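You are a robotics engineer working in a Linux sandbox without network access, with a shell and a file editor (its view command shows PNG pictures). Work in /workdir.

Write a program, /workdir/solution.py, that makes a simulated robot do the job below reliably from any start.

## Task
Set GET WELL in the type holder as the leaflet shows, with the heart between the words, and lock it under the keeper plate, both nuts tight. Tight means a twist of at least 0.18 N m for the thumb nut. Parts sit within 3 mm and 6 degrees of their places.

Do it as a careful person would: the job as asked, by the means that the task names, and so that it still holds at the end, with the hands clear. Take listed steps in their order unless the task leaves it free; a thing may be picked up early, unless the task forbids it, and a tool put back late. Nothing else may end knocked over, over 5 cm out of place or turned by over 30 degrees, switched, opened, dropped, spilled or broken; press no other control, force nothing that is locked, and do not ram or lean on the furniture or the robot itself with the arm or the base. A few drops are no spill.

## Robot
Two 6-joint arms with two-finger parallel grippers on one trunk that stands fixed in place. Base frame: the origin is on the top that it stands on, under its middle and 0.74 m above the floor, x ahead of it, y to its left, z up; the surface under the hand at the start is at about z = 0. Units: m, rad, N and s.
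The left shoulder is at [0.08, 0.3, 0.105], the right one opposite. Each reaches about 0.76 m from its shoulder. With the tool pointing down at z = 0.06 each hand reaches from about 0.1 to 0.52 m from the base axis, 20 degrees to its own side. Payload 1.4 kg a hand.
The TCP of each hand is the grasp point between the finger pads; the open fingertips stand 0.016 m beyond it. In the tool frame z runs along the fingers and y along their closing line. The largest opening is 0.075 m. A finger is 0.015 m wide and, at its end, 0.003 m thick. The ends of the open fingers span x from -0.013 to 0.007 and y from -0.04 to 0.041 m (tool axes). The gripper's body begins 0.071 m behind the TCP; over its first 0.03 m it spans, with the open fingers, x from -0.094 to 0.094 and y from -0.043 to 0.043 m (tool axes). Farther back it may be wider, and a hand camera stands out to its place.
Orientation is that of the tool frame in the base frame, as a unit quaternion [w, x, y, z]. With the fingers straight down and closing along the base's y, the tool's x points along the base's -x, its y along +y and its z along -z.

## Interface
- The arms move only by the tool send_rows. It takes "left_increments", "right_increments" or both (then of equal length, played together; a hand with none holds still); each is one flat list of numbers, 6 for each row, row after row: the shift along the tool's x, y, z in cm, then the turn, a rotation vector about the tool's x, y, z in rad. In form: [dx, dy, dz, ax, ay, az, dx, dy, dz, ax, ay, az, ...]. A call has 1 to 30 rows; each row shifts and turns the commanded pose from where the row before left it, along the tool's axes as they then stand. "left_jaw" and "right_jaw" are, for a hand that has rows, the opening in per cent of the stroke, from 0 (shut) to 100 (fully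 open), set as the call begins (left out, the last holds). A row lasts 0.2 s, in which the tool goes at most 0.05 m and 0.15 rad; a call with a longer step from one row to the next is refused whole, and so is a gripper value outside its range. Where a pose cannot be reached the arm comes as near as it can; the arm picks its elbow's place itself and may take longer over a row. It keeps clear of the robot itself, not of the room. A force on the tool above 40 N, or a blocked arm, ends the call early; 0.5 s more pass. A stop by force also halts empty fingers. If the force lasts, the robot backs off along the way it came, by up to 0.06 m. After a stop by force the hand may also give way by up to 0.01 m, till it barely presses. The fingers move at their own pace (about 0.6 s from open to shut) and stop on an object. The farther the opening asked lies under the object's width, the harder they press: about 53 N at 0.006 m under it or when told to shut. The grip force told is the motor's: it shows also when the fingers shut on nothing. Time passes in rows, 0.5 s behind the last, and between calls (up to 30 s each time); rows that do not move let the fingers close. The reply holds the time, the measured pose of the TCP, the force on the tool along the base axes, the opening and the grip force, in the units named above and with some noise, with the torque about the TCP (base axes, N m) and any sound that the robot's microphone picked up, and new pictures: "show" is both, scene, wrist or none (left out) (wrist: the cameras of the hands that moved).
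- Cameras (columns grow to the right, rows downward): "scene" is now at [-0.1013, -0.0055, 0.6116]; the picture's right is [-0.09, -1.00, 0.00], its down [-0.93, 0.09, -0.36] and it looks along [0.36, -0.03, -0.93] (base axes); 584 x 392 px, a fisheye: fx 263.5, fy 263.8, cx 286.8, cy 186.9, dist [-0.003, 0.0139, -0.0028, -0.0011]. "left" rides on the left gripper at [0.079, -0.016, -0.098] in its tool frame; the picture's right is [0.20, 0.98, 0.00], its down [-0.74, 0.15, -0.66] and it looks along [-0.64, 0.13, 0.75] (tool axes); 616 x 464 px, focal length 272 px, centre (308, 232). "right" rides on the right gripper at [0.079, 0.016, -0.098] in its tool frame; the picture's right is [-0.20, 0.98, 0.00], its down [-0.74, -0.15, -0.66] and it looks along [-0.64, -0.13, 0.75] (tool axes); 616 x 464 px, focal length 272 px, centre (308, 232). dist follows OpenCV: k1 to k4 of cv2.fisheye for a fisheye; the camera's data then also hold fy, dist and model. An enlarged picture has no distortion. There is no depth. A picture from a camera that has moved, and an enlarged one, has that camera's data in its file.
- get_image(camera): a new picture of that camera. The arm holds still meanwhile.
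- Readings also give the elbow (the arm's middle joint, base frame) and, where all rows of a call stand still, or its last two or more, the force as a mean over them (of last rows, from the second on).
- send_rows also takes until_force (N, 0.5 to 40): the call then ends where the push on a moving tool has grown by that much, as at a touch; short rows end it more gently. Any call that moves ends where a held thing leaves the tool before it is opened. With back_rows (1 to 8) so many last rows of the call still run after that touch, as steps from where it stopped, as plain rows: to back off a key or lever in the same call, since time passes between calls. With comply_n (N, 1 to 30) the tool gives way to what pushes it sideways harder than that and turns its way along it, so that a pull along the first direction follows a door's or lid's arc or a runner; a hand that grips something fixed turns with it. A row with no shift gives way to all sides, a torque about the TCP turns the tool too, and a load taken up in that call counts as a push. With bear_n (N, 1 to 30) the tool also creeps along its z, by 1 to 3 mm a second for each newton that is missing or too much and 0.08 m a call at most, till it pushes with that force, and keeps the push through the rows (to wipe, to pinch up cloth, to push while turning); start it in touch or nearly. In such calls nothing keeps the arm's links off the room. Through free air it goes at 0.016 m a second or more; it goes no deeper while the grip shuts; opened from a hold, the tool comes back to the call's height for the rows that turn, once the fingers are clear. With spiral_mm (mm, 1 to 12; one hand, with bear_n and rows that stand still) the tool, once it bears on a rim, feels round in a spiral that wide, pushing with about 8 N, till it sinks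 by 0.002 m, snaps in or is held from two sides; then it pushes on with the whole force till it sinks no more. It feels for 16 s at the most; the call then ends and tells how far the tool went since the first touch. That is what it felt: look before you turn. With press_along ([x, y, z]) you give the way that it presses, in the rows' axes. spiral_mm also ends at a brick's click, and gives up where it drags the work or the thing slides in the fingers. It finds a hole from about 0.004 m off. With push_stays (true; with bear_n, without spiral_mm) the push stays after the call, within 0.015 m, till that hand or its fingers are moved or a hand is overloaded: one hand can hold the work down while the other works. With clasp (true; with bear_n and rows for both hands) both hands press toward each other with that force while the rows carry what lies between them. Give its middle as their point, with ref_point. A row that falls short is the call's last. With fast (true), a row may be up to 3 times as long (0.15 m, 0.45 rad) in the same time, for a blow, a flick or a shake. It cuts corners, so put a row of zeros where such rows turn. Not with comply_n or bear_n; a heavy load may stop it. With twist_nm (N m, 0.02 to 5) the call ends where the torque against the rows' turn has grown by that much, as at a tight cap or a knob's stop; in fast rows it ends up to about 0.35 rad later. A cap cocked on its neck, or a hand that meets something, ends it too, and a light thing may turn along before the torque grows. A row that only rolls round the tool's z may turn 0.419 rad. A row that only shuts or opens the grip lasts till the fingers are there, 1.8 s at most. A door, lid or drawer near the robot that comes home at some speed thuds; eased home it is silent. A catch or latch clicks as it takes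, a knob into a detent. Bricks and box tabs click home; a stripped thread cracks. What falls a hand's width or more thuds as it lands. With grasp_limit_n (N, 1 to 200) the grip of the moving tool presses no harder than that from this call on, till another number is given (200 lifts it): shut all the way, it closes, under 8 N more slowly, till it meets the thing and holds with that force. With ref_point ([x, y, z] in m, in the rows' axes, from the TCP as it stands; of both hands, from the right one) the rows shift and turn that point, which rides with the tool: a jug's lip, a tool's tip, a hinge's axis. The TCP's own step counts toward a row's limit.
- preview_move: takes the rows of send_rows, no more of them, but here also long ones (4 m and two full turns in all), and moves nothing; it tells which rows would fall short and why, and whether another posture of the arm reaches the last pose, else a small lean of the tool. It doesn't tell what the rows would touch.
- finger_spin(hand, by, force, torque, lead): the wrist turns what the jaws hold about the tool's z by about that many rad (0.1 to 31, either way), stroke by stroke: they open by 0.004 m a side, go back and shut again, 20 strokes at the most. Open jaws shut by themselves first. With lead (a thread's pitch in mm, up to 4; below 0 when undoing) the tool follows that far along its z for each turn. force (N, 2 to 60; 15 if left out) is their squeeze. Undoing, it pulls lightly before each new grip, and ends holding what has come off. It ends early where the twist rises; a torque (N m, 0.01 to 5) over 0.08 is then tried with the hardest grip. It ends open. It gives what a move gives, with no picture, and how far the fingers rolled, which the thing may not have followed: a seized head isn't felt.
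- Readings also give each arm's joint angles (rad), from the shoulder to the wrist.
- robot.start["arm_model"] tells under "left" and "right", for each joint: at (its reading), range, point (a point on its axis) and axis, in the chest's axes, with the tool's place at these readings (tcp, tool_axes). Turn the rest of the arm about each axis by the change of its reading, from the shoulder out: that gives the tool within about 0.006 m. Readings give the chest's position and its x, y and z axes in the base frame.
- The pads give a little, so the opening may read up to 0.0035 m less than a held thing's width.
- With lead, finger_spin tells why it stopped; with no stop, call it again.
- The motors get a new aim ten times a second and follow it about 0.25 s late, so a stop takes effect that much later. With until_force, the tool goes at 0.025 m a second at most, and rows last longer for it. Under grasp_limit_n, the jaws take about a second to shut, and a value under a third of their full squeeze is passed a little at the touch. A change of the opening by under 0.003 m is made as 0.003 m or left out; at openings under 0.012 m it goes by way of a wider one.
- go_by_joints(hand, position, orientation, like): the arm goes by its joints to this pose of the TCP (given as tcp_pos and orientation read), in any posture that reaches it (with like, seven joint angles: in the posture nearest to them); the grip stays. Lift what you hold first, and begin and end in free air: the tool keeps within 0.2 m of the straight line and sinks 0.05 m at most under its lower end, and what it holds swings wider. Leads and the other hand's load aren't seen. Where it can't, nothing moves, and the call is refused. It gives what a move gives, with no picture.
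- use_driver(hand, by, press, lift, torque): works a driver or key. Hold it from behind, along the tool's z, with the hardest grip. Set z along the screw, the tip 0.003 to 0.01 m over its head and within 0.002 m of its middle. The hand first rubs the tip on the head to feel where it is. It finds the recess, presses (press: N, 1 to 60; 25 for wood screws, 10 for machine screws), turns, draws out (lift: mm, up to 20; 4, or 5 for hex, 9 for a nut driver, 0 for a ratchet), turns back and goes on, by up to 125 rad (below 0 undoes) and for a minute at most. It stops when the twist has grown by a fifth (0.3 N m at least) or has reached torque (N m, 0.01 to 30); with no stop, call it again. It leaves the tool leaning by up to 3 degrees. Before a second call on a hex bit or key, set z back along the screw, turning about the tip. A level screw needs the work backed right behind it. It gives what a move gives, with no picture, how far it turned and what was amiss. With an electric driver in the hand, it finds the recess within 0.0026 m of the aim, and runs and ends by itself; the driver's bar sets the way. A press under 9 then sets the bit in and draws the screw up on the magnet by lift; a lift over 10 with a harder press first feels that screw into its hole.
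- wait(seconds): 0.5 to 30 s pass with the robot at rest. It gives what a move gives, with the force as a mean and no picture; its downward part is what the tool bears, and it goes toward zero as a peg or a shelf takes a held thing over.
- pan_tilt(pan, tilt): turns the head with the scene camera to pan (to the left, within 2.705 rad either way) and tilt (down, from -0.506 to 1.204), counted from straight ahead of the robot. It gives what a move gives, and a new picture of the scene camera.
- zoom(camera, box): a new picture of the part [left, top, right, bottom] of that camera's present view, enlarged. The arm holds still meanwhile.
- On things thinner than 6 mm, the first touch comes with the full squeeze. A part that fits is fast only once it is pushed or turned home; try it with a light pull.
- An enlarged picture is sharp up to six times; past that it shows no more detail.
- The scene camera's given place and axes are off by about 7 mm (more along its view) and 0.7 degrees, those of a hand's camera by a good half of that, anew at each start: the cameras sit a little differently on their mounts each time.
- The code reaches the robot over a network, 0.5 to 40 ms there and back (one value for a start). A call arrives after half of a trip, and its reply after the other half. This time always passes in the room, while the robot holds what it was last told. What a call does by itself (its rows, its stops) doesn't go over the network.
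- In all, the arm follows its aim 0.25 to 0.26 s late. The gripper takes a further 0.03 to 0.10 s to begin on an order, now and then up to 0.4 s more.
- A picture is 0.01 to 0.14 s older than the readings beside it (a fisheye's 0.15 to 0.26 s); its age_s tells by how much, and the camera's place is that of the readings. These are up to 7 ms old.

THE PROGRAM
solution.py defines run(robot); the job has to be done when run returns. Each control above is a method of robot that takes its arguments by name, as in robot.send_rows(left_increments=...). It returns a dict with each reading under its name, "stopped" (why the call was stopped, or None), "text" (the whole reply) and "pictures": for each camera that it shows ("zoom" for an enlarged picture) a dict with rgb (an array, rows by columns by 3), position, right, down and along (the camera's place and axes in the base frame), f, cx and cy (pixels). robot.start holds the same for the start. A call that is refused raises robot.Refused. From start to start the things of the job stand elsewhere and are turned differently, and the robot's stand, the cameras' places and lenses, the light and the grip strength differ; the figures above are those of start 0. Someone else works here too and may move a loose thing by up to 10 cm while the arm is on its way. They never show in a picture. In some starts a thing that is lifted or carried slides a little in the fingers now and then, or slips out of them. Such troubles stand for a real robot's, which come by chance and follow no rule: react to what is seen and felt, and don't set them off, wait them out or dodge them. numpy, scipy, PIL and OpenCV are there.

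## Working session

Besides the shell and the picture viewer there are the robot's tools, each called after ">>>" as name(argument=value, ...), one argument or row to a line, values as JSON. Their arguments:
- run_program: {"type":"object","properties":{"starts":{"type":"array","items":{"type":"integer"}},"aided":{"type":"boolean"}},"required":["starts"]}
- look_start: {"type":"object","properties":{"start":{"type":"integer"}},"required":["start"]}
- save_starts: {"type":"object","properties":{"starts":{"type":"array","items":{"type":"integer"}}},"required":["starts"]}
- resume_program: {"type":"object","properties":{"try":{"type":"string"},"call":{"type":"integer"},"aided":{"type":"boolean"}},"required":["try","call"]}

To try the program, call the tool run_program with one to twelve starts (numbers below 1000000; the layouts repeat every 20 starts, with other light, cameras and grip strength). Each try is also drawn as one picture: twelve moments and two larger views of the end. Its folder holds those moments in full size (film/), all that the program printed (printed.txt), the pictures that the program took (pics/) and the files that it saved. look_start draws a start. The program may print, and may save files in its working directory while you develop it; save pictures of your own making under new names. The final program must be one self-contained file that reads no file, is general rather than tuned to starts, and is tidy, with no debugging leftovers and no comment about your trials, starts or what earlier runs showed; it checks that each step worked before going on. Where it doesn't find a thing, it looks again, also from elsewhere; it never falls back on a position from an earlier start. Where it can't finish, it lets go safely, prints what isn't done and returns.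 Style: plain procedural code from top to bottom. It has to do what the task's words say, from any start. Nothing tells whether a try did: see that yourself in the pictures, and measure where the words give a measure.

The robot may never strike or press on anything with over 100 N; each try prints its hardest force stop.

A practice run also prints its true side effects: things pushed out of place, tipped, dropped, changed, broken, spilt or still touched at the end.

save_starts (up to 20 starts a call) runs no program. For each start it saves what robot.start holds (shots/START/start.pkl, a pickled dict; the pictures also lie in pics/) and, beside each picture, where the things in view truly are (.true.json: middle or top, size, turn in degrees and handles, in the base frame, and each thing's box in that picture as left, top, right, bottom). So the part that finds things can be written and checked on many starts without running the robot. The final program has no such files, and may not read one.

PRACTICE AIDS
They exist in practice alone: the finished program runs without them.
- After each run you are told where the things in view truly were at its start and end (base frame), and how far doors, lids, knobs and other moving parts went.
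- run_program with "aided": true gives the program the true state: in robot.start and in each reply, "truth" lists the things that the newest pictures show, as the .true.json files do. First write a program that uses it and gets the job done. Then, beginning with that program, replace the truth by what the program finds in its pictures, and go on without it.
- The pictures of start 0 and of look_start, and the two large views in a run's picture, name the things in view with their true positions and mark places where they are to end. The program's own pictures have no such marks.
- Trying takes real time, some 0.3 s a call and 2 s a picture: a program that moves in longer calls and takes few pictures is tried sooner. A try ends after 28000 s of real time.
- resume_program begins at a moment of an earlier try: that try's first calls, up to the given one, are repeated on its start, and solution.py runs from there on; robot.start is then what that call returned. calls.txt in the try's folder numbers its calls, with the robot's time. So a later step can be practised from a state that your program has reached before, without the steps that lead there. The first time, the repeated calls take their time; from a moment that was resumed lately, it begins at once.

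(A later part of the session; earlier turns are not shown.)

```bash
cd /workdir; ls; ls dev runs; cat dev/lib0.py; cat dev/e4.py
```

```text
dev
mont.py
pics
runs
shots
solution.py
start0
tab.py
dev:
V.pkl
a1.py
a2.py
a3.py
a4.py
a5.py
a6.py
a7.py
a8.py
a9.py
e1.py
e2.py
e3.py
e4.py
edge0.py
grid0.py
io0.py
kin0.py
lib0.py

runs:
002_start1
003_start0
004_start0
005_start0
006_start10
006_start18
006_start5
006_start8
007_start4
import numpy as np, cv2, pickle
from scipy.spatial.transform import Rotation as Ro
np.set_printoptions(precision=4,suppress=True,linewidth=160)
def Rx(a): return Ro.from_rotvec([a,0,0]).as_matrix()
def Ry(a): return Ro.from_rotvec([0,a,0]).as_matrix()
def Rz(a): return Ro.from_rotvec([0,0,a]).as_matrix()
R0=np.diag([-1.,1,-1])
def down(yaw,lean=0): return Rz(np.radians(yaw))@R0@Ry(np.radians(lean))
def qR(q): return Ro.from_quat([q[1],q[2],q[3],q[0]]).as_matrix()
LOG=[];S={}
def rec(tag,r):
    e={k:v for k,v in r.items() if k!='pictures'}
    e['tag']=tag
    e['pics']={c:{k:v for k,v in p.items() if k!='rgb'} for c,p in r.get('pictures',{}).items()}
    e['n']=len(LOG)+1
    e['cmd']={h:(S[h][0].copy(),S[h][1].copy()) for h in ('left','right') if h in S}
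    LOG.append(e);S['r']=r if 'left_tcp_pos' in r else S['r']
    return r
def pose(h):
    r=S['r'];return np.array(r[h+'_tcp_pos']),qR(r[h+'_orientation'])
def init(robot):
    S['robot']=robot;S['r']=robot.start
    for h in ('left','right'): S[h]=pose(h)
def rows(p0,Ra,p1,Rb,step=0.03,astep=0.12,n=None):
    rv=Ro.from_matrix(Ra.T@Rb).as_rotvec()
    if n is None: n=int(max(1,np.ceil(np.linalg.norm(p1-p0)/step),np.ceil(np.linalg.norm(rv)/astep)))
    out=[];R=Ra
    for i in range(n):
        out+=list(R.T@(p1-p0)/n*100)+list(rv/n)
        R=R@Ro.from_rotvec(rv/n).as_matrix()
    return [float(x) for x in out]
def go(h,p,R,tag='',hold=0,jaw=None,step=0.03,astep=0.12,**kw):
    p=np.array(p,float)
    inc=rows(*S[h],p,R,step,astep)+[0.]*6*hold
    if jaw is not None: kw[h+'_jaw']=jaw
    while inc:
        S[h]=(p,R)
        r=rec(tag,S['robot'].send_rows(**{h+'_increments':inc[:180]},**kw));inc=inc[180:]
    pm,Rm=pose(h)
    print(len(LOG),tag,'t',r['time'],'cmd',p,'err mm',((pm-p)*1000).round(1),'deg',np.degrees(Ro.from_matrix(Rm@R.T).as_rotvec()).round(2),'F',r[h+'_force'],'gap',r[h+'_finger_gap'],r['stopped'])
    return r
def zoom(c,box,tag=''):
    return rec(tag,S['robot'].zoom(camera=c,box=[int(b) for b in box]))
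def image(c,tag=''):
    return rec(tag,S['robot'].get_image(camera=c))
def save():
    pickle.dump(LOG,open('log.pkl','wb'))
BASE={'left':np.array([0.06,0.3,0.]),'right':np.array([0.06,-0.3,0.])}
def fk(h,a):
    """a: azimuth, shoulder, elbow, pitch, side, roll (about up)"""
    az,q2,q4,q5,b,rho=a
    A=Rz(az)
    e=np.array([0.02,0,0.105])+Ry(q2)@[0,0,0.264]
    w=e+Ry(q2+q4-np.pi/2)@[0.245,0,0.06]
    P=Ry(q2+q4+q5-np.pi)
    c=w+P@[0,0,-0.074]
    R=A@P@Rx(b)@Rz(rho)@R0
    return BASE[h]+A@c+R@[0.044,0,0.1662],R
def ik(h,p,R):
    c=p-R@[0.044,0,0.1662]-BASE[h]
    az=np.arctan2(c[1],c[0])
    M=Rz(-az)@R@R0
    b=-np.arcsin(M[1,2]);th=np.arctan2(M[0,2],M[2,2]);rho=np.arctan2(M[1,0],M[1,1])
    w=np.array([np.hypot(c[0],c[1])-0.02,0,c[2]-0.105])-Ry(th)@[0,0,-0.074]
    d=np.hypot(w[0],w[2]);l1=0.264;l2=np.hypot(0.245,0.06)
    if d>l1+l2: return None
    q2=np.arctan2(w[0],w[2])-np.arccos((l1*l1+d*d-l2*l2)/(2*l1*d))
    q4=np.pi-np.arccos((l1*l1+l2*l2-d*d)/(2*l1*l2))+np.arctan2(0.06,0.245)
    return np.array([az,q2,q4,th+np.pi-q2-q4,b,rho])
def joints(h,r):
    q=r[h+'_joint angles'];s=1 if h=='right' else -1
    return np.array([s*q[0],q[1],q[3],q[4],-s*(q[5]-np.pi/2),-s*q[6]])
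LO=np.array([-2.5,-1.5,0.06,-1.49,-1.5,-2.0]);HI=np.array([2.5,2.0,3.0,1.49,1.5,2.0])
def feas(h,p,R):
    q=ik(h,np.array(p,float),R)
    return q is not None and (q>LO).all() and (q<HI).all()
def cyl(h,p,R):
    c=p-R@[0.044,0,0.1662]-BASE[h];az=np.arctan2(c[1],c[0]);M=Rz(-az)@R@R0
    return np.array([az,np.hypot(c[0],c[1]),p[2],np.arctan2(M[0,2],M[2,2]),-np.arcsin(M[1,2]),np.arctan2(M[1,0],M[1,1])])
def uncyl(h,c):
    R=Rz(c[0])@Ry(c[3])@Rx(c[4])@Rz(c[5])@R0
    p=BASE[h]+Rz(c[0])@[c[1],0,0]+R@[0.044,0,0.1662];p[2]=c[2]
    return p,R
def play(h,poses,tag='',hold=0,jaw=None,quiet=False,**kw):
    inc=[];p0,Ra=S[h]
    for p,R in poses:
        inc+=rows(p0,Ra,p,R,0.045,0.14);p0,Ra=p,R
    inc+=[0.]*6*hold
    if jaw is not None: kw[h+'_jaw']=jaw
    show=kw.pop('show',None)
    while inc:
        S[h]=(p0,Ra)
        if show and len(inc)<=180: kw['show']=show
        r=rec(tag,S['robot'].send_rows(**{h+'_increments':inc[:180]},**kw));inc=inc[180:]
    pm,Rm=pose(h)
    if not quiet: print(len(LOG),tag,'t',r['time'],'cmd',p0,'err mm',((pm-p0)*1000).round(1),'deg',np.degrees(Ro.from_matrix(Rm@Ra.T).as_rotvec()).round(2),'F',r[h+'_force'],'gap',r[h+'_finger_gap'],r['stopped'],[l for l in r['text'].split('\n') if ':' not in l])
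    return r
def travel(h,p,R,tag='',via=None,**kw):
    a=cyl(h,*S[h]);b=cyl(h,np.array(p,float),R);pts=[a,b]
    if via is not None:
        a2=a.copy();b2=b.copy();a2[2]=max(a[2],via);b2[2]=max(b[2],via);pts=[a,a2,b2,b]
    out=[]
    for a,b in zip(pts,pts[1:]):
        d=np.abs(b-a);n=int(np.ceil(max((d[0]*0.45+d[1]+d[2])/0.04,(abs(b[0]+b[5]-a[0]-a[5])+d[3]+d[4])/0.13)))
        out+=[uncyl(h,a+(b-a)*(i+1)/n) for i in range(n)]
    return play(h,out,tag,**kw)
def run(robot):
    init(robot)
    try:
        h='right'
        rec('pt',robot.pan_tilt(pan=0,tilt=1.0))
        # hand seen from the scene camera, side-on and face-on
        for R,p in ((Rz(np.radians(70))@R0,[0.25,-0.06,0.2]),):
            pass
        travel('left',np.array([0.30,0.13,0.13]),Rz(np.radians(-90))@R0@Ry(np.radians(30)),'l',via=0.12)
        for yaw in (0,90):
            travel(h,np.array([0.27,-0.2,0.13]),down(yaw),'r',via=0.13,hold=2)
            image('left','hand');zoom('left',[248,170,368,290],'hand');image('scene','hand')
        travel('left',*uncyl('left',np.array([0.3,0.3,0.14,0,0,0])),'park',via=0.13)
        travel(h,np.array([0.26,-0.40,0.12]),down(0),'r',via=0.12,hold=2)
        for jaw in (100,50,25,0):
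            go(h,*S[h],'jaw',jaw=jaw,hold=4);zoom(h,[205,140,425,305],'fingers')
        # previews near the base
        out=[]
        for r in (0.085,0.11,0.14,0.17):
          for yaw in (0,30,60,90):
            line=''
            for lean in (0,15,30,45):
                R=Rz(np.radians(yaw))@R0@Ry(np.radians(-lean)) if yaw<90 else Ry(np.radians(lean))@Rz(np.radians(yaw))@R0
                p=BASE[h]+[r,0,0.03]
                a=cyl(h,*S[h]);b=cyl(h,p,R);inc=[];p0,Ra=S[h]
                for i in range(6):
                    p1,Rb=uncyl(h,a+(b-a)*(i+1)/6);inc+=rows(p0,Ra,p1,Rb,n=1);p0,Ra=p1,Rb
                t=robot.preview_move(right_increments=inc);rec('pv',t)
                print(r,yaw,lean,R[:,2].round(2),feas(h,p,R),t['text'][:400].replace('\n',' | '))
        # small steps
        q=ik(h,np.array([0.305,-0.13,0.075]),down(90));travel(h,*fk(h,q),'fr',via=0.1,hold=3)
        B=np.array([6,14,16,13,10,13])*1e-3
        for sg in (1,-1,1):
            for k in range(12):
                play(h,[fk(h,q+sg*(B*0.4+0.002*k))],'ramp',quiet=True)
            for k in range(3): play(h,[],'rest',hold=3,quiet=True)
            q=ik(h,*pose(h))
        print('end'+'\n'*900)
    finally: save()
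```

```bash
cd /workdir; cat dev/io0.py dev/grid0.py dev/edge0.py; cat dev/a5.py
```

```text
import json,glob,os,pickle,cv2,numpy as np
def loadpic(f):
    p=json.load(open(f[:-4]+'.json'));p={k:(np.array(v) if isinstance(v,list) else v) for k,v in p.items()}
    p['rgb']=cv2.imread(f)[:,:,::-1].copy();p['file']=f
    return p
def loadrun(d):
    L=pickle.load(open(d+'/log.pkl','rb'))
    fs=sorted([f for f in glob.glob(d+'/pics/*.png') if not os.path.basename(f).startswith('000')],key=lambda f:int(os.path.basename(f).split('_')[0]))
    by={}
    for f in fs: by.setdefault(os.path.basename(f)[:-4].split('_')[1],[]).append(f)
    last=None
    for e in L:
        if 'left_tcp_pos' in e: last=e
        e['last']=last
        e['files']={c:by[c].pop(0) for c in e['pics']}
    return L
import numpy as np,cv2
from scipy.spatial.transform import Rotation as Ro
from scipy.ndimage import map_coordinates
PITCH=0.025;MAT=0.006
def cam(p):
    R=np.c_[p['right'],p['down'],p['along']];u,_,v=np.linalg.svd(R)
    return np.array(p['position'],float),u@v
def mat_mask(rgb):
    f=cv2.GaussianBlur(rgb.astype(np.float32),(0,0),1.5)+2
    r,g,b=f[...,0],f[...,1],f[...,2]
    return (g>1.17*r)&(b>0.6*g)&(b<1.05*g)
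def ridges(p):
    s=float(np.clip(0.6+p['f']/600,1.0,2.6))
    rgb=p['rgb'];g=np.log(rgb.astype(np.float32).sum(2)+20)
    g=cv2.GaussianBlur(g,(0,0),s)
    k=int(2*round(2*s)+1)
    m=cv2.erode(mat_mask(rgb).astype(np.uint8),np.ones((k,k),np.uint8),borderValue=0)>0
    if m.sum()<2000: return np.zeros((0,2)),np.zeros((0,2))
    d=lambda a,x,y:cv2.Sobel(a,cv2.CV_32F,x,y,ksize=1 ,scale=0.5 if x+y==1 else 1)
    gx,gy,xx,yy=d(g,1,0),d(g,0,1),d(g,2,0),d(g,0,2);xy=d(gx,0,1)
    a=cv2.GaussianBlur(xx-yy,(0,0),1.5*s);b=cv2.GaussianBlur(2*xy,(0,0),1.5*s)
    th=0.5*np.arctan2(-b,-a);nx,ny=np.cos(th),np.sin(th)
    c=xx*nx*nx+2*xy*nx*ny+yy*ny*ny
    t=-(gx*nx+gy*ny)/np.minimum(c,-1e-9)
    st=np.hypot(a,b)
    ok=m&(c<0)&(np.abs(t*nx)<=0.5)&(np.abs(t*ny)<=0.5)&(st>2.0*np.percentile(st[m],40))&(-c>0.6*st)
    y,x=np.nonzero(ok)
    return np.c_[x+(t*nx)[ok],y+(t*ny)[ok]],np.c_[-ny[ok],nx[ok]]
def rays(p,uv): return np.c_[(uv[:,0]+OFF-p['cx'])/p['f'],(uv[:,1]+OFF-p['cy'])/p['f'],np.ones(len(uv))]
OFF=0.5
def fit_grid(p,pos,R,yaw,dbg=False,freef=False):
    uv,tan=ridges(p)
    if len(uv)<150: return None
    if len(uv)>4000:
        i=np.linspace(0,len(uv)-1,4000).astype(int);uv,tan=uv[i],tan[i]
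    v=rays(p,uv);t3=np.c_[tan,np.zeros(len(v))]
    n=np.cross(v,t3);n/=np.linalg.norm(n,axis=1)[:,None]
    R=Ro.from_rotvec([0,0,-yaw]).as_matrix()@R
    for sc in (0.15,0.1,0.06,0.04,0.03,0.03):
        w=n@R.T;fam=(np.abs(w[:,1])<np.abs(w[:,0])).astype(int)
        r=w[np.arange(len(w)),fam];J=np.cross(w,np.eye(3)[fam])
        W=1/(1+(r/sc)**2)**2
        dx=np.linalg.solve((J.T*W)@J+np.eye(3)*1.0,-(J.T*W)@r)
        R=Ro.from_rotvec(dx).as_matrix()@R
    d=v@R.T;ok=(np.abs(r)<0.12)&(d[:,2]<-0.35*np.linalg.norm(d,axis=1))
    v,d,ax,t3=v[ok],d[ok],1-fam[ok],t3[ok]
    if min((ax==0).sum(),(ax==1).sum())<40: return None
    I=np.arange(len(v))
    u=-d[I,ax]/d[:,2];wt=(-d[:,2]/np.linalg.norm(d,axis=1))**2
    hs=pos[2]-MAT+np.arange(-0.02,0.02,0.0005)
    Z=np.array([(np.exp(2j*np.pi*np.outer(hs,u[ax==a])/PITCH)*wt[ax==a]).sum(1) for a in (0,1)])
    k=np.argmax(np.abs(Z).sum(0));c=np.r_[-np.angle(Z[:,k])/2/np.pi*PITCH,hs[k]]
    fs=1.
    for sc in (0.003,0.002,0.001,0.0007,0.0005,0.0003,0.0003,0.0003):
        vv=v*[fs,fs,1]
        d=vv@R.T;u=-d[I,ax]/d[:,2]
        r=c[ax]+c[2]*u;r-=np.round(r/PITCH)*PITCH
        g=np.eye(3)[ax]*(-c[2]/d[:,2])[:,None];g[:,2]=-c[2]*u/d[:,2]
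        s=np.linalg.norm((g@R)[:,:2],axis=1)/0.12
        J=np.c_[np.cross(d,g),np.eye(2)[ax],u,((g@R)[:,:2]*v[:,:2]).sum(1)*freef]/s[:,None];r=r/s
        W=1/(1+(r/sc)**2)**2
        H=(J.T*W)@J+np.diag([1e-6]*3+[1e-6]*3+[1e-9])
        dx=np.linalg.solve(H,-(J.T*W)@r)
        R=Ro.from_rotvec(dx[:3]).as_matrix()@R;c+=dx[3:6];fs+=dx[6]
    inl=np.abs(r)<0.0004
    sd=np.sqrt(np.diag(np.linalg.inv(H)))*np.sqrt((W*r*r).sum()/W.sum())
    return dict(R=R,c=c,n=inl.sum(),frac=inl.mean(),rms=np.sqrt((r[inl]**2).mean()),sd=sd,fs=fs,uv=uv[ok],inl=inl)
import numpy as np,cv2
from scipy.spatial.transform import Rotation as Ro
def seg(a,b,n1=(0,0,1),n2=None,step=1.5,n=None,trim=0.4):
    a=np.array(a,float);b=np.array(b,float);L=np.linalg.norm(b-a)
    n=n or max(2,int(L/step));t=(b-a)/L
    P=a+np.linspace(trim,L-trim,n)[:,None]*t
    n2=n1 if n2 is None else n2
    return np.c_[P,np.tile(np.r_[t,n1,n2],(n,1))]
def rect(cx,cy,hx,hy,z,f1,f2=None,cut=0.4,nx=None,ny=None):
    """f: (outward, up) parts of the normals of the faces that meet in the edge"""
    f2=f2 or f1;out=[]
    for (ox,oy),n in (((1,0),ny),((-1,0),ny),((0,1),nx),((0,-1),nx)):
        m=np.array([cx+ox*hx,cy+oy*hy,z]);d=np.array([abs(oy)*hx,abs(ox)*hy,0])
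        out.append(seg(m-d,m+d,(ox*f1[0],oy*f1[0],f1[1]),(ox*f2[0],oy*f2[0],f2[1]),n=n,trim=cut))
    return np.vstack(out)
def circ(cx,cy,r,z,f1,f2=None,n=40):
    f2=f2 or f1;a=np.arange(n)*2*np.pi/n;c,s=np.cos(a),np.sin(a);o=0*a
    return np.c_[cx+r*c,cy+r*s,z+o,-s,c,o,f1[0]*c,f1[0]*s,f1[1]+o,f2[0]*c,f2[0]*s,f2[1]+o]
def proj(p,Pc): return Pc[:,:2]/Pc[:,2:]*p['f']+[p['cx']-.5,p['cy']-.5]
def prep(p,s=0.7):
    if 'sq' not in p: p['sq']=cv2.GaussianBlur(np.sqrt(p['rgb'].astype(np.float32)+4),(0,0),s)
    return p['sq']
def peaks(p,uv,tn,reach):
    im=prep(p);nr=np.c_[-tn[:,1],tn[:,0]];o=np.arange(-reach-1.5,reach+1.6,0.5)
    pr=0
    for k in (-2,-1,0,1,2):
        g=(uv+k*tn)[:,None]+o[None,:,None]*nr[:,None]
        pr=pr+cv2.remap(im,g[...,0].astype('f4'),g[...,1].astype('f4'),cv2.INTER_CUBIC,borderMode=cv2.BORDER_REPLICATE)/5
    g=np.linalg.norm(pr[:,2:]-pr[:,:-2],axis=2);o=o[2:-2]
    a,b,c=g[:,:-2],g[:,1:-1],g[:,2:]
    st=np.where((b>a)&(b>=c),b,0);pos=o+0.25*(a-c)/np.minimum(a-2*b+c,-1e-6)
    return st,np.where(st>0,pos,1e3),nr
def visible(p,M,R,t,boxes=()):
    c=-R.T@t;d=c-M[:,:3];dn=d/np.linalg.norm(d,axis=1)[:,None]
    ok=np.maximum((dn*M[:,6:9]).sum(1),(dn*M[:,9:12]).sum(1))>0.12
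    for lo,hi in boxes:
        with np.errstate(divide='ignore',invalid='ignore'): a=(np.array(lo)-M[:,:3])/dn;b=(np.array(hi)-M[:,:3])/dn
        t0=np.minimum(a,b).max(1);t1=np.maximum(a,b).min(1);ok&=~((t1>t0)&(t1>0.3))
    Pc=M[:,:3]@R.T+t;uv=proj(p,Pc);h,w=p['rgb'].shape[:2]
    return ok&(Pc[:,2]>20)&(uv[:,0]>4)&(uv[:,1]>4)&(uv[:,0]<w-5)&(uv[:,1]<h-5)
def match(p,M,R,t,reach,sig,thr=0.12):
    Pc=M[:,:3]@R.T+t;uv=proj(p,Pc);tn=proj(p,Pc+0.1*M[:,3:6]@R.T)-uv;tn/=np.linalg.norm(tn,axis=1)[:,None]
    st,pos,nr=peaks(p,uv,tn,reach)
    sc=np.clip(st/thr-1,0,4)**0.7*np.exp(-0.5*(pos/sig)**2);k=sc.argmax(1);I=np.arange(len(k))
    w=np.clip(st[I,k]/thr-1,0,3)/3*(sc[I,k]>1e-3)
    return uv+nr*np.where(w>0,pos[I,k],0)[:,None],nr,w
def draw(p,M,R,t,ok,s=1,box=None):
    im=cv2.resize((255*(p['rgb'][:,:,::-1]/255.)**0.7).astype('u1'),None,fx=s,fy=s,interpolation=cv2.INTER_CUBIC)
    for u,v in (proj(p,M[ok,:3]@R.T+t)+.5)*s-.5: im[int(round(v)),int(round(u))]=(255,0,255);im[int(round(v)),int(round(u))-1]=(255,0,255)
    return im
def bundle(views,model,par,fixed,boxes=lambda par:(),sigs=(6,4,3,2,1.5,1,1,0.8,0.8),prior=None):
    names=[k for k in par if k not in fixed];K=len(names)
    for sig in sigs:
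        M=model(par);Ms=[model({**par,k:par[k]+1e-3}) for k in names]
        H=np.zeros((K+6*len(views),)*2);b=np.zeros(len(H));rr=[]
        for i,v in enumerate(views):
            p,R,t=v['p'],v['R'],v['t'];ok=visible(p,M,R,t,boxes(par));v['ok']=ok
            sg=max(0.7,sig*p['f']/900)
            tg,nr,w=match(p,M[ok],R,t,int(3*sg+1),sg)
            f=lambda M,R,t:((proj(p,M[ok,:3]@R.T+t)-tg)*nr).sum(1)
            r=f(M,R,t);J=np.zeros((len(r),len(H)))
            for k in range(K): J[:,k]=(f(Ms[k],R,t)-r)/1e-3
            for k in range(3):
                e=np.eye(3)[k];J[:,K+6*i+k]=(f(M,Ro.from_rotvec(e*1e-5).as_matrix()@R,t)-r)/1e-5;J[:,K+6*i+3+k]=(f(M,R,t+e*1e-3)-r)/1e-3
            W=w/(1+(r/(0.7*sg))**2)**2;H+=(J.T*W)@J;b-=(J.T*W)@r;rr.append(np.median(np.abs(r[w>0.3])))
            if prior:
                ix=np.arange(K+6*i,K+6*i+3);H[ix,ix]+=prior;b[ix]-=prior*Ro.from_matrix(R@v.setdefault('R0',R).T).as_rotvec()
        dx=np.linalg.solve(H+np.diag([3. if sig<3 else 1e5]*K+[1e-3]*6*len(views)),b)
        for k in range(K): par[names[k]]+=dx[k]
        for i,v in enumerate(views): v['R']=Ro.from_rotvec(dx[K+6*i:K+6*i+3]).as_matrix()@v['R'];v['t']=v['t']+dx[K+6*i+3:K+6*i+6]
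    print(np.round(rr,2));print({k:round(float(v),2) for k,v in par.items()})
from lib0 import *
from io0 import *
from grid0 import *
from scipy.optimize import least_squares
import sys
L=loadrun(sys.argv[1]);byaw=np.radians(float(sys.argv[2]))
MOUNT={}
for h in ('right','left'):
    D=[]
    for e in L:
        if h not in e['files']: continue
        p=loadpic(e['files'][h]);pos,R=cam(p)
        tp,tR=np.array(e[h+'_tcp_pos']),qR(e[h+'_orientation'])
        g=fit_grid(p,pos,R,byaw)
        if g is None or g['frac']<0.66: print('bad',e['n']);continue
        D.append(dict(e=e,pos=pos,R=R,g=g,mp=tR.T@(pos-tp),mR=tR.T@R))
    mp=np.mean([d['mp'] for d in D],0);mR=Ro.from_matrix([d['mR'] for d in D]).mean().as_matrix()
    print(h,mp,Ro.from_matrix(mR).as_rotvec(),np.std([d['mp'] for d in D],0))
    for d in D:
        tR=d['R']@mR.T;d['q']=ik(h,d['pos']-tR@mp,tR);d['dq']=d['q']-ik(h,*d['e']['cmd'][h])
        q=d['q'];tp,tR=fk(h,q);A=Rz(q[0])
        sh=BASE[h]+A@[0.02,0,0.105];el=sh+A@Ry(q[1])@[0,0,0.264];w=el+A@Ry(q[1]+q[2]-np.pi/2)@[0.245,0,0.06]
        com=tp-tR@[0.035,0,0.12];c=tp-tR@[0.044,0,0.1662]
        ey=A[:,1];n=A@Ry(q[1]+q[2]+q[3]-np.pi)@[1,0,0]
        tq=lambda o,ax,ms:sum(np.cross(x-o,[0,0,-9.81*m])@ax for m,x in ms)
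        ms=[(0.9,com),(0.4,(w+c)/2),(1.0,(el+w)/2),(1.4,(sh+el)/2)]
        d['tau']=np.array([0,tq(sh,ey,ms),tq(el,ey,ms[:3]),tq(w,ey,ms[:2]),tq(c,n,ms[:1]),tq(c,-tR[:,2],ms[:1])])
    def res(x,free):
        x=x*free;out=[]
        for d in D:
            q=d['q']+x[:6]+x[14:20]*d['tau']+x[20:26]*np.tanh(d['dq']/0.004)+x[26:32]*np.tanh(d['tau']/0.03)
            tp,tR=fk(h,q);pos=tp+tR@(mp+x[6:9]);R=tR@Ro.from_rotvec(x[9:12]).as_matrix()@mR
            G=Rz(byaw);dp=d['g']['c']+[0,0,MAT]-G.T@pos;dp[:2]=(dp[:2]-x[12:14]+0.0125)%0.025-0.0125
            out.append(np.r_[Ro.from_matrix(G@d['g']['R']@R.T).as_rotvec()/np.radians(0.15),dp/0.0005])
        return np.r_[np.concatenate(out),x[:6]/0.05,x[6:9]/0.004,x[9:12]/0.006,x[14:]/0.05]
    best=None
    f0=np.r_[np.ones(14),np.zeros(18)]
    for a in (0,0.008,0.016):
      for b in (0,0.008,0.016):
        x=np.zeros(32);x[12:14]=a,b
        s=least_squares(res,x,args=(f0,),loss='soft_l1',max_nfev=15)
        if best is None or s.cost<best.cost: best=s
    for name,free in (('off',f0),('+sag',np.r_[np.ones(20),np.zeros(12)]),('+dir',np.r_[np.ones(26),np.zeros(6)]),('+gravlash',np.r_[np.ones(30)*(np.arange(30)<26),1,1])):
        x=best.x*free
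        for it in range(6):
            r=res(x,free);J=np.array([(res(x+1e-6*np.eye(32)[i],free)-r)/1e-6 for i in range(32)]).T;W=1/np.sqrt(1+r*r)
            x=x-np.linalg.solve((J.T*W)@J+1e-3*np.eye(32),(J.T*W)@r)
        s=best;s.x=x;s.fun=res(x,free)
        r=s.fun[:6*len(D)].reshape(-1,6)*([0.15]*3+[0.5]*3);x=s.x*free*1000
        print(name,'rms',np.sqrt((r**2).mean(0)).round(2),'\n  off',x[:6].round(1),'mount',x[6:12].round(1),'ph',x[12:14].round(1),'\n  sag',x[14:20].round(1),'dir',x[20:26].round(1),'gl',x[26:].round(1))
    if len(sys.argv)>3:
      for d,rr in zip(D,r): print(d['e']['n'],d['e']['tag'][:8],rr.round(2),d['tau'].round(2),(d['dq']*1000).round())
```

```bash
cd /workdir; grep -v '^$' runs/007_start4/printed.txt | cut -c1-260 | head -90; ls runs/007_start4/pics; cat runs/007_start4/calls.txt | head -30
```

```text
2 l t 3.2 cmd [0.3  0.13 0.13] err mm [61.9 90.9 -5.1] deg [-16.82 -13.83  55.53] F [-1.7, 0.9, 0.5] gap 0.0751 None []
3 r t 5.7 cmd [ 0.27 -0.2   0.13] err mm [ 1.7 -0.3 -1.6] deg [0.34 1.15 0.23] F [1.1, 0.4, 1.2] gap 0.0751 None []
7 r t 9.3 cmd [ 0.27 -0.2   0.13] err mm [ 1.9  2.6 -0.7] deg [ 0.32  0.32 -1.3 ] F [1.3, -0.5, 0.6] gap 0.0751 None []
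11 park t 14.3 cmd [0.3046 0.3757 0.14  ] err mm [-129.7  -11.   -88.3] deg [-14.73 -12.99  54.32] F [1.6, 0.6, 0.0] gap 0.0751 None []
12 r t 18.1 cmd [ 0.26 -0.4   0.12] err mm [-0.8  0.4  5. ] deg [-0.46 -0.11  1.15] F [0.4, 1.0, 0.2] gap 0.0751 None []
13 jaw t 19.6 cmd [ 0.26 -0.4   0.12] err mm [-0.6  0.3  4.9] deg [-0.46 -0.11  1.03] F [0.1, 0.0, -0.5] gap 0.0751 None
15 jaw t 21.5 cmd [ 0.26 -0.4   0.12] err mm [ 0.  -0.1  4.7] deg [-0.57 -0.23  0.92] F [0.4, 0.3, 0.6] gap 0.038 None
17 jaw t 23.3 cmd [ 0.26 -0.4   0.12] err mm [0.1 0.1 3.8] deg [-0.46 -0.    0.8 ] F [-0.5, 0.3, 0.3] gap 0.0191 None
19 jaw t 25.0 cmd [ 0.26 -0.4   0.12] err mm [0.1 0.1 3.7] deg [-0.46 -0.    0.8 ] F [-0.5, 1.1, 0.2] gap 0.0 None
0.085 0 0 [ 0.  0. -1.] True right hand would fall short: row 4, 5, 6 (row 4: the arm would meet the robot's body; short by 0.017 m and 0.0 rad; no clear posture reaches the last pose from here; it does with the tool turned by [-0.367, 0.367, 0.0] rad about th
0.085 0 15 [ 0.26  0.   -0.97] True right hand would fall short: row 3, 4, 5, 6 (row 3: the arm would meet the robot's body; short by 0.004 m and 0.0 rad; no clear posture reaches the last pose from here)
0.085 0 30 [ 0.5   0.   -0.87] True right hand would fall short: row 3, 4, 5, 6 (row 3: the arm would meet the robot's body; short by 0.015 m and 0.035 rad; no clear posture reaches the last pose from here)
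0.085 0 45 [ 0.71  0.   -0.71] False right hand would fall short: row 3, 4, 5, 6 (row 3: the arm would meet the robot's body; short by 0.01 m and 0.035 rad; no clear posture reaches the last pose from here)
0.085 30 0 [ 0.  0. -1.] True right hand would fall short: row 4, 5, 6 (row 4: the arm would meet the robot's body; short by 0.01 m and 0.035 rad; no clear posture reaches the last pose from here; it does with the tool turned by [0.454, 0.262, 0.0] rad about t
0.085 30 15 [ 0.22  0.13 -0.97] True right hand would fall short: row 4, 5, 6 (row 4: the arm would meet the robot's body; short by 0.02 m and 0.07 rad; no clear posture reaches the last pose from here)
0.085 30 30 [ 0.43  0.25 -0.87] True right hand would fall short: row 4, 5, 6 (row 4: the arm would meet the robot's body; short by 0.006 m and 0.017 rad; no clear posture reaches the last pose from here)
0.085 30 45 [ 0.61  0.35 -0.71] False right hand would fall short: row 4, 5, 6 (row 4: the arm would meet the robot's body; short by 0.005 m and 0.035 rad; no clear posture reaches the last pose from here)
0.085 60 0 [ 0.  0. -1.] True right hand would fall short: row 6 (row 6: the arm would meet the robot's body; short by 0.018 m and 0.122 rad; no clear posture reaches the last pose from here; it does with the tool turned by [-0.07, 0.244, 0.0] rad about the ba
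0.085 60 15 [ 0.13  0.22 -0.97] True right hand would fall short: row 6 (row 6: the arm would meet the robot's body; short by 0.029 m and 0.192 rad; no clear posture reaches the last pose from here; it does with the tool turned by [-0.14, 0.489, 0.105] rad abo
0.085 60 30 [ 0.25  0.43 -0.87] True right hand would fall short: row 5, 6 (row 5: the arm would meet the robot's body; short by 0.01 m and 0.07 rad; no clear posture reaches the last pose from here; it does with the tool turned by [0.227, 0.401, 0.262] rad ab
0.085 60 45 [ 0.35  0.61 -0.71] False right hand would fall short: row 5, 6 (row 5: the arm would meet the robot's body; short by 0.015 m and 0.122 rad; no clear posture reaches the last pose from here)
0.085 90 0 [ 0.  0. -1.] True right hand would fall short: row 6 (row 6: the arm would meet the robot's body; short by 0.022 m and 0.244 rad; no clear posture reaches the last pose from here; it does with the tool turned by [-0.367, 0.367, 0.0] rad about the b
0.085 90 15 [-0.26  0.   -0.97] True every row is in reach
0.085 90 30 [-0.5   0.   -0.87] True every row is in reach
0.085 90 45 [-0.71  0.   -0.71] True every row is in reach
0.11 0 0 [ 0.  0. -1.] True right hand would fall short: row 4, 5, 6 (row 4: the arm would meet the robot's body; short by 0.004 m and 0.0 rad; no clear posture reaches the last pose from here; it does with the tool turned by [-0.367, 0.367, 0.0] rad about the
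0.11 0 15 [ 0.26  0.   -0.97] True right hand would fall short: row 4, 5, 6 (row 4: the arm would meet the robot's body; short by 0.021 m and 0.035 rad; no clear posture reaches the last pose from here)
0.11 0 30 [ 0.5   0.   -0.87] True right hand would fall short: row 3, 4, 5, 6 (row 3: the arm would meet the robot's body; short by 0.006 m and 0.017 rad; no clear posture reaches the last pose from here)
0.11 0 45 [ 0.71  0.   -0.71] False right hand would fall short: row 3, 4, 5, 6 (row 3: the arm would meet the robot's body; short by 0.015 m and 0.07 rad; no clear posture reaches the last pose from here)
0.11 30 0 [ 0.  0. -1.] True right hand would fall short: row 5, 6 (row 5: the arm would meet the robot's body; short by 0.022 m and 0.07 rad; no clear posture reaches the last pose from here; it does with the tool turned by [-0.262, 0.454, 0.0] rad about the 
0.11 30 15 [ 0.22  0.13 -0.97] True right hand would fall short: row 4, 5, 6 (row 4: the arm would meet the robot's body; short by 0.006 m and 0.017 rad; no clear posture reaches the last pose from here; it does with the tool turned by [0.122, 0.506, 0.087] ra
0.11 30 30 [ 0.43  0.25 -0.87] True right hand would fall short: row 4, 5, 6 (row 4: the arm would meet the robot's body; short by 0.004 m and 0.017 rad; no clear posture reaches the last pose from here; it does with the tool turned by [0.087, 0.489, 0.192] ra
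0.11 30 45 [ 0.61  0.35 -0.71] True right hand would fall short: row 5, 6 (row 5: the arm would meet the robot's body; short by 0.009 m and 0.052 rad; no clear posture reaches the last pose from here; it does with the tool turned by [0.035, 0.454, 0.262] rad a
0.11 60 0 [ 0.  0. -1.] True every row is in reach
0.11 60 15 [ 0.13  0.22 -0.97] True right hand would fall short: row 6 (row 6: the arm would meet the robot's body; short by 0.004 m and 0.035 rad; no clear posture reaches the last pose from here; it does with the tool turned by [-0.227, 0.122, 0.0] rad about
0.11 60 30 [ 0.25  0.43 -0.87] True right hand would fall short: row 6 (row 6: the arm would meet the robot's body; short by 0.014 m and 0.105 rad; no clear posture reaches the last pose from here; it does with the tool turned by [-0.087, 0.227, 0.087] rad abo
0.11 60 45 [ 0.35  0.61 -0.71] False right hand would fall short: row 6 (row 6: the arm would meet the robot's body; short by 0.017 m and 0.157 rad; no clear posture reaches the last pose from here; it does with the tool turned by [-0.087, 0.209, 0.14] rad abo
0.11 90 0 [ 0.  0. -1.] True every row is in reach
0.11 90 15 [-0.26  0.   -0.97] True every row is in reach
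0.11 90 30 [-0.5   0.   -0.87] True every row is in reach
0.11 90 45 [-0.71  0.   -0.71] True every row is in reach
0.14 0 0 [ 0.  0. -1.] True right hand would fall short: row 5, 6 (row 5: the arm would meet the robot's body; short by 0.007 m and 0.0 rad; no clear posture reaches the last pose from here; it does with the tool turned by [-0.192, 0.192, 0.0] rad about the ba
0.14 0 15 [ 0.26  0.   -0.97] True right hand would fall short: row 4, 5, 6 (row 4: the arm would meet the robot's body; short by 0.006 m and 0.017 rad; no clear posture reaches the last pose from here; it does with the tool turned by [-0.506, 0.0, -0.14] rad 
0.14 0 30 [ 0.5   0.   -0.87] True right hand would fall short: row 4, 5, 6 (row 4: the arm would meet the robot's body; short by 0.019 m and 0.07 rad; no clear posture reaches the last pose from here)
0.14 0 45 [ 0.71  0.   -0.71] True right hand would fall short: row 3, 4, 5, 6 (row 3: the arm would meet the robot's body; short by 0.005 m and 0.017 rad; no clear posture reaches the last pose from here)
0.14 30 0 [ 0.  0. -1.] True right hand would fall short: row 6 (row 6: the arm would meet the robot's body; short by 0.017 m and 0.07 rad; no clear posture reaches the last pose from here; it does with the tool turned by [-0.14, 0.227, 0.0] rad about the base
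0.14 30 15 [ 0.22  0.13 -0.97] True right hand would fall short: row 5, 6 (row 5: the arm would meet the robot's body; short by 0.009 m and 0.035 rad; no clear posture reaches the last pose from here; it does with the tool turned by [0.07, 0.244, 0.052] rad ab
0.14 30 30 [ 0.43  0.25 -0.87] True right hand would fall short: row 5, 6 (row 5: the arm would meet the robot's body; short by 0.018 m and 0.087 rad; no clear posture reaches the last pose from here; it does with the tool turned by [0.192, 0.122, 0.122] rad a
0.14 30 45 [ 0.61  0.35 -0.71] True right hand would fall short: row 5, 6 (row 5: the arm would meet the robot's body; short by 0.024 m and 0.157 rad; no clear posture reaches the last pose from here; it does with the tool turned by [0.035, 0.454, 0.262] rad a
0.14 60 0 [ 0.  0. -1.] True every row is in reach
0.14 60 15 [ 0.13  0.22 -0.97] True every row is in reach
0.14 60 30 [ 0.25  0.43 -0.87] True every row is in reach
0.14 60 45 [ 0.35  0.61 -0.71] True every row is in reach
0.14 90 0 [ 0.  0. -1.] True every row is in reach
0.14 90 15 [-0.26  0.   -0.97] True every row is in reach
0.14 90 30 [-0.5   0.   -0.87] True every row is in reach
0.14 90 45 [-0.71  0.   -0.71] True every row is in reach
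0.17 0 0 [ 0.  0. -1.] True every row is in reach
0.17 0 15 [ 0.26  0.   -0.97] True right hand would fall short: row 5, 6 (row 5: the arm would meet the robot's body; short by 0.008 m and 0.017 rad; no clear posture reaches the last pose from here; it does with the tool turned by [-0.175, 0.192, -0.052] rad 
0.17 0 30 [ 0.5   0.   -0.87] True right hand would fall short: row 4, 5, 6 (row 4: the arm would meet the robot's body; short by 0.007 m and 0.035 rad; no clear posture reaches the last pose from here; it does with the tool turned by [-0.314, 0.367, -0.192] r
0.17 0 45 [ 0.71  0.   -0.71] True right hand would fall short: row 4, 5, 6 (row 4: the arm would meet the robot's body; short by 0.018 m and 0.105 rad; no clear posture reaches the last pose from here; it does with the tool turned by [-0.262, 0.367, -0.262] r
0.17 30 0 [ 0.  0. -1.] True every row is in reach
0.17 30 15 [ 0.22  0.13 -0.97] True every row is in reach
0.17 30 30 [ 0.43  0.25 -0.87] True right hand would fall short: row 6 (row 6: the arm would meet the robot's body; short by 0.02 m and 0.105 rad; no clear posture reaches the last pose from here; it does with the tool turned by [0.052, 0.244, 0.087] rad about
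0.17 30 45 [ 0.61  0.35 -0.71] True right hand would fall short: row 6 (row 6: the arm would meet the robot's body; short by 0.018 m and 0.122 rad; no clear posture reaches the last pose from here; it does with the tool turned by [0.017, 0.227, 0.14] rad about
0.17 60 0 [ 0.  0. -1.] True every row is in reach
0.17 60 15 [ 0.13  0.22 -0.97] True every row is in reach
0.17 60 30 [ 0.25  0.43 -0.87] True every row is in reach
0.17 60 45 [ 0.35  0.61 -0.71] True every row is in reach
0.17 90 0 [ 0.  0. -1.] True every row is in reach
0.17 90 15 [-0.26  0.   -0.97] True every row is in reach
0.17 90 30 [-0.5   0.   -0.87] True every row is in reach
0.17 90 45 [-0.71  0.   -0.71] False every row is in reach
85 fr t 30.2 cmd [ 0.305 -0.13   0.075] err mm [0.4 1.5 7.1] deg [ 1.05 -0.4  -0.89] F [0.5, 0.1, 0.5] gap 0.0 None []
end
000_left.json
000_left.png
000_right.json
000_right.png
000_scene.json
000_scene.png
001_scene.json
001_scene.png
004_left.json
004_left.png
005_zoom.json
005_zoom.png
006_scene.json
006_scene.png
008_left.json
008_left.png
009_zoom.json
009_zoom.png
010_scene.json
010_scene.png
016_zoom.json
016_zoom.png
018_zoom.json
018_zoom.png
020_zoom.json
020_zoom.png
023_zoom.json
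023_zoom.png
1 1.1 s pan_tilt
2 3.2 s send_rows
3 5.7 s send_rows
4 5.7 s get_image
5 5.7 s zoom
6 5.8 s get_image
7 9.3 s send_rows
8 9.3 s get_image
9 9.3 s zoom
10 9.3 s get_image
11 14.3 s send_rows
12 18.1 s send_rows
13 19.6 s send_rows
14 19.6 s zoom
15 21.5 s send_rows
16 21.5 s zoom
17 23.3 s send_rows
18 23.3 s zoom
19 25.0 s send_rows
20 25.0 s zoom
21 25.1 s preview_move
22 25.1 s preview_move
23 25.1 s preview_move
24 25.1 s preview_move
25 25.1 s preview_move
26 25.1 s preview_move
27 25.1 s preview_move
28 25.1 s preview_move
29 25.2 s preview_move
30 25.2 s preview_move
```

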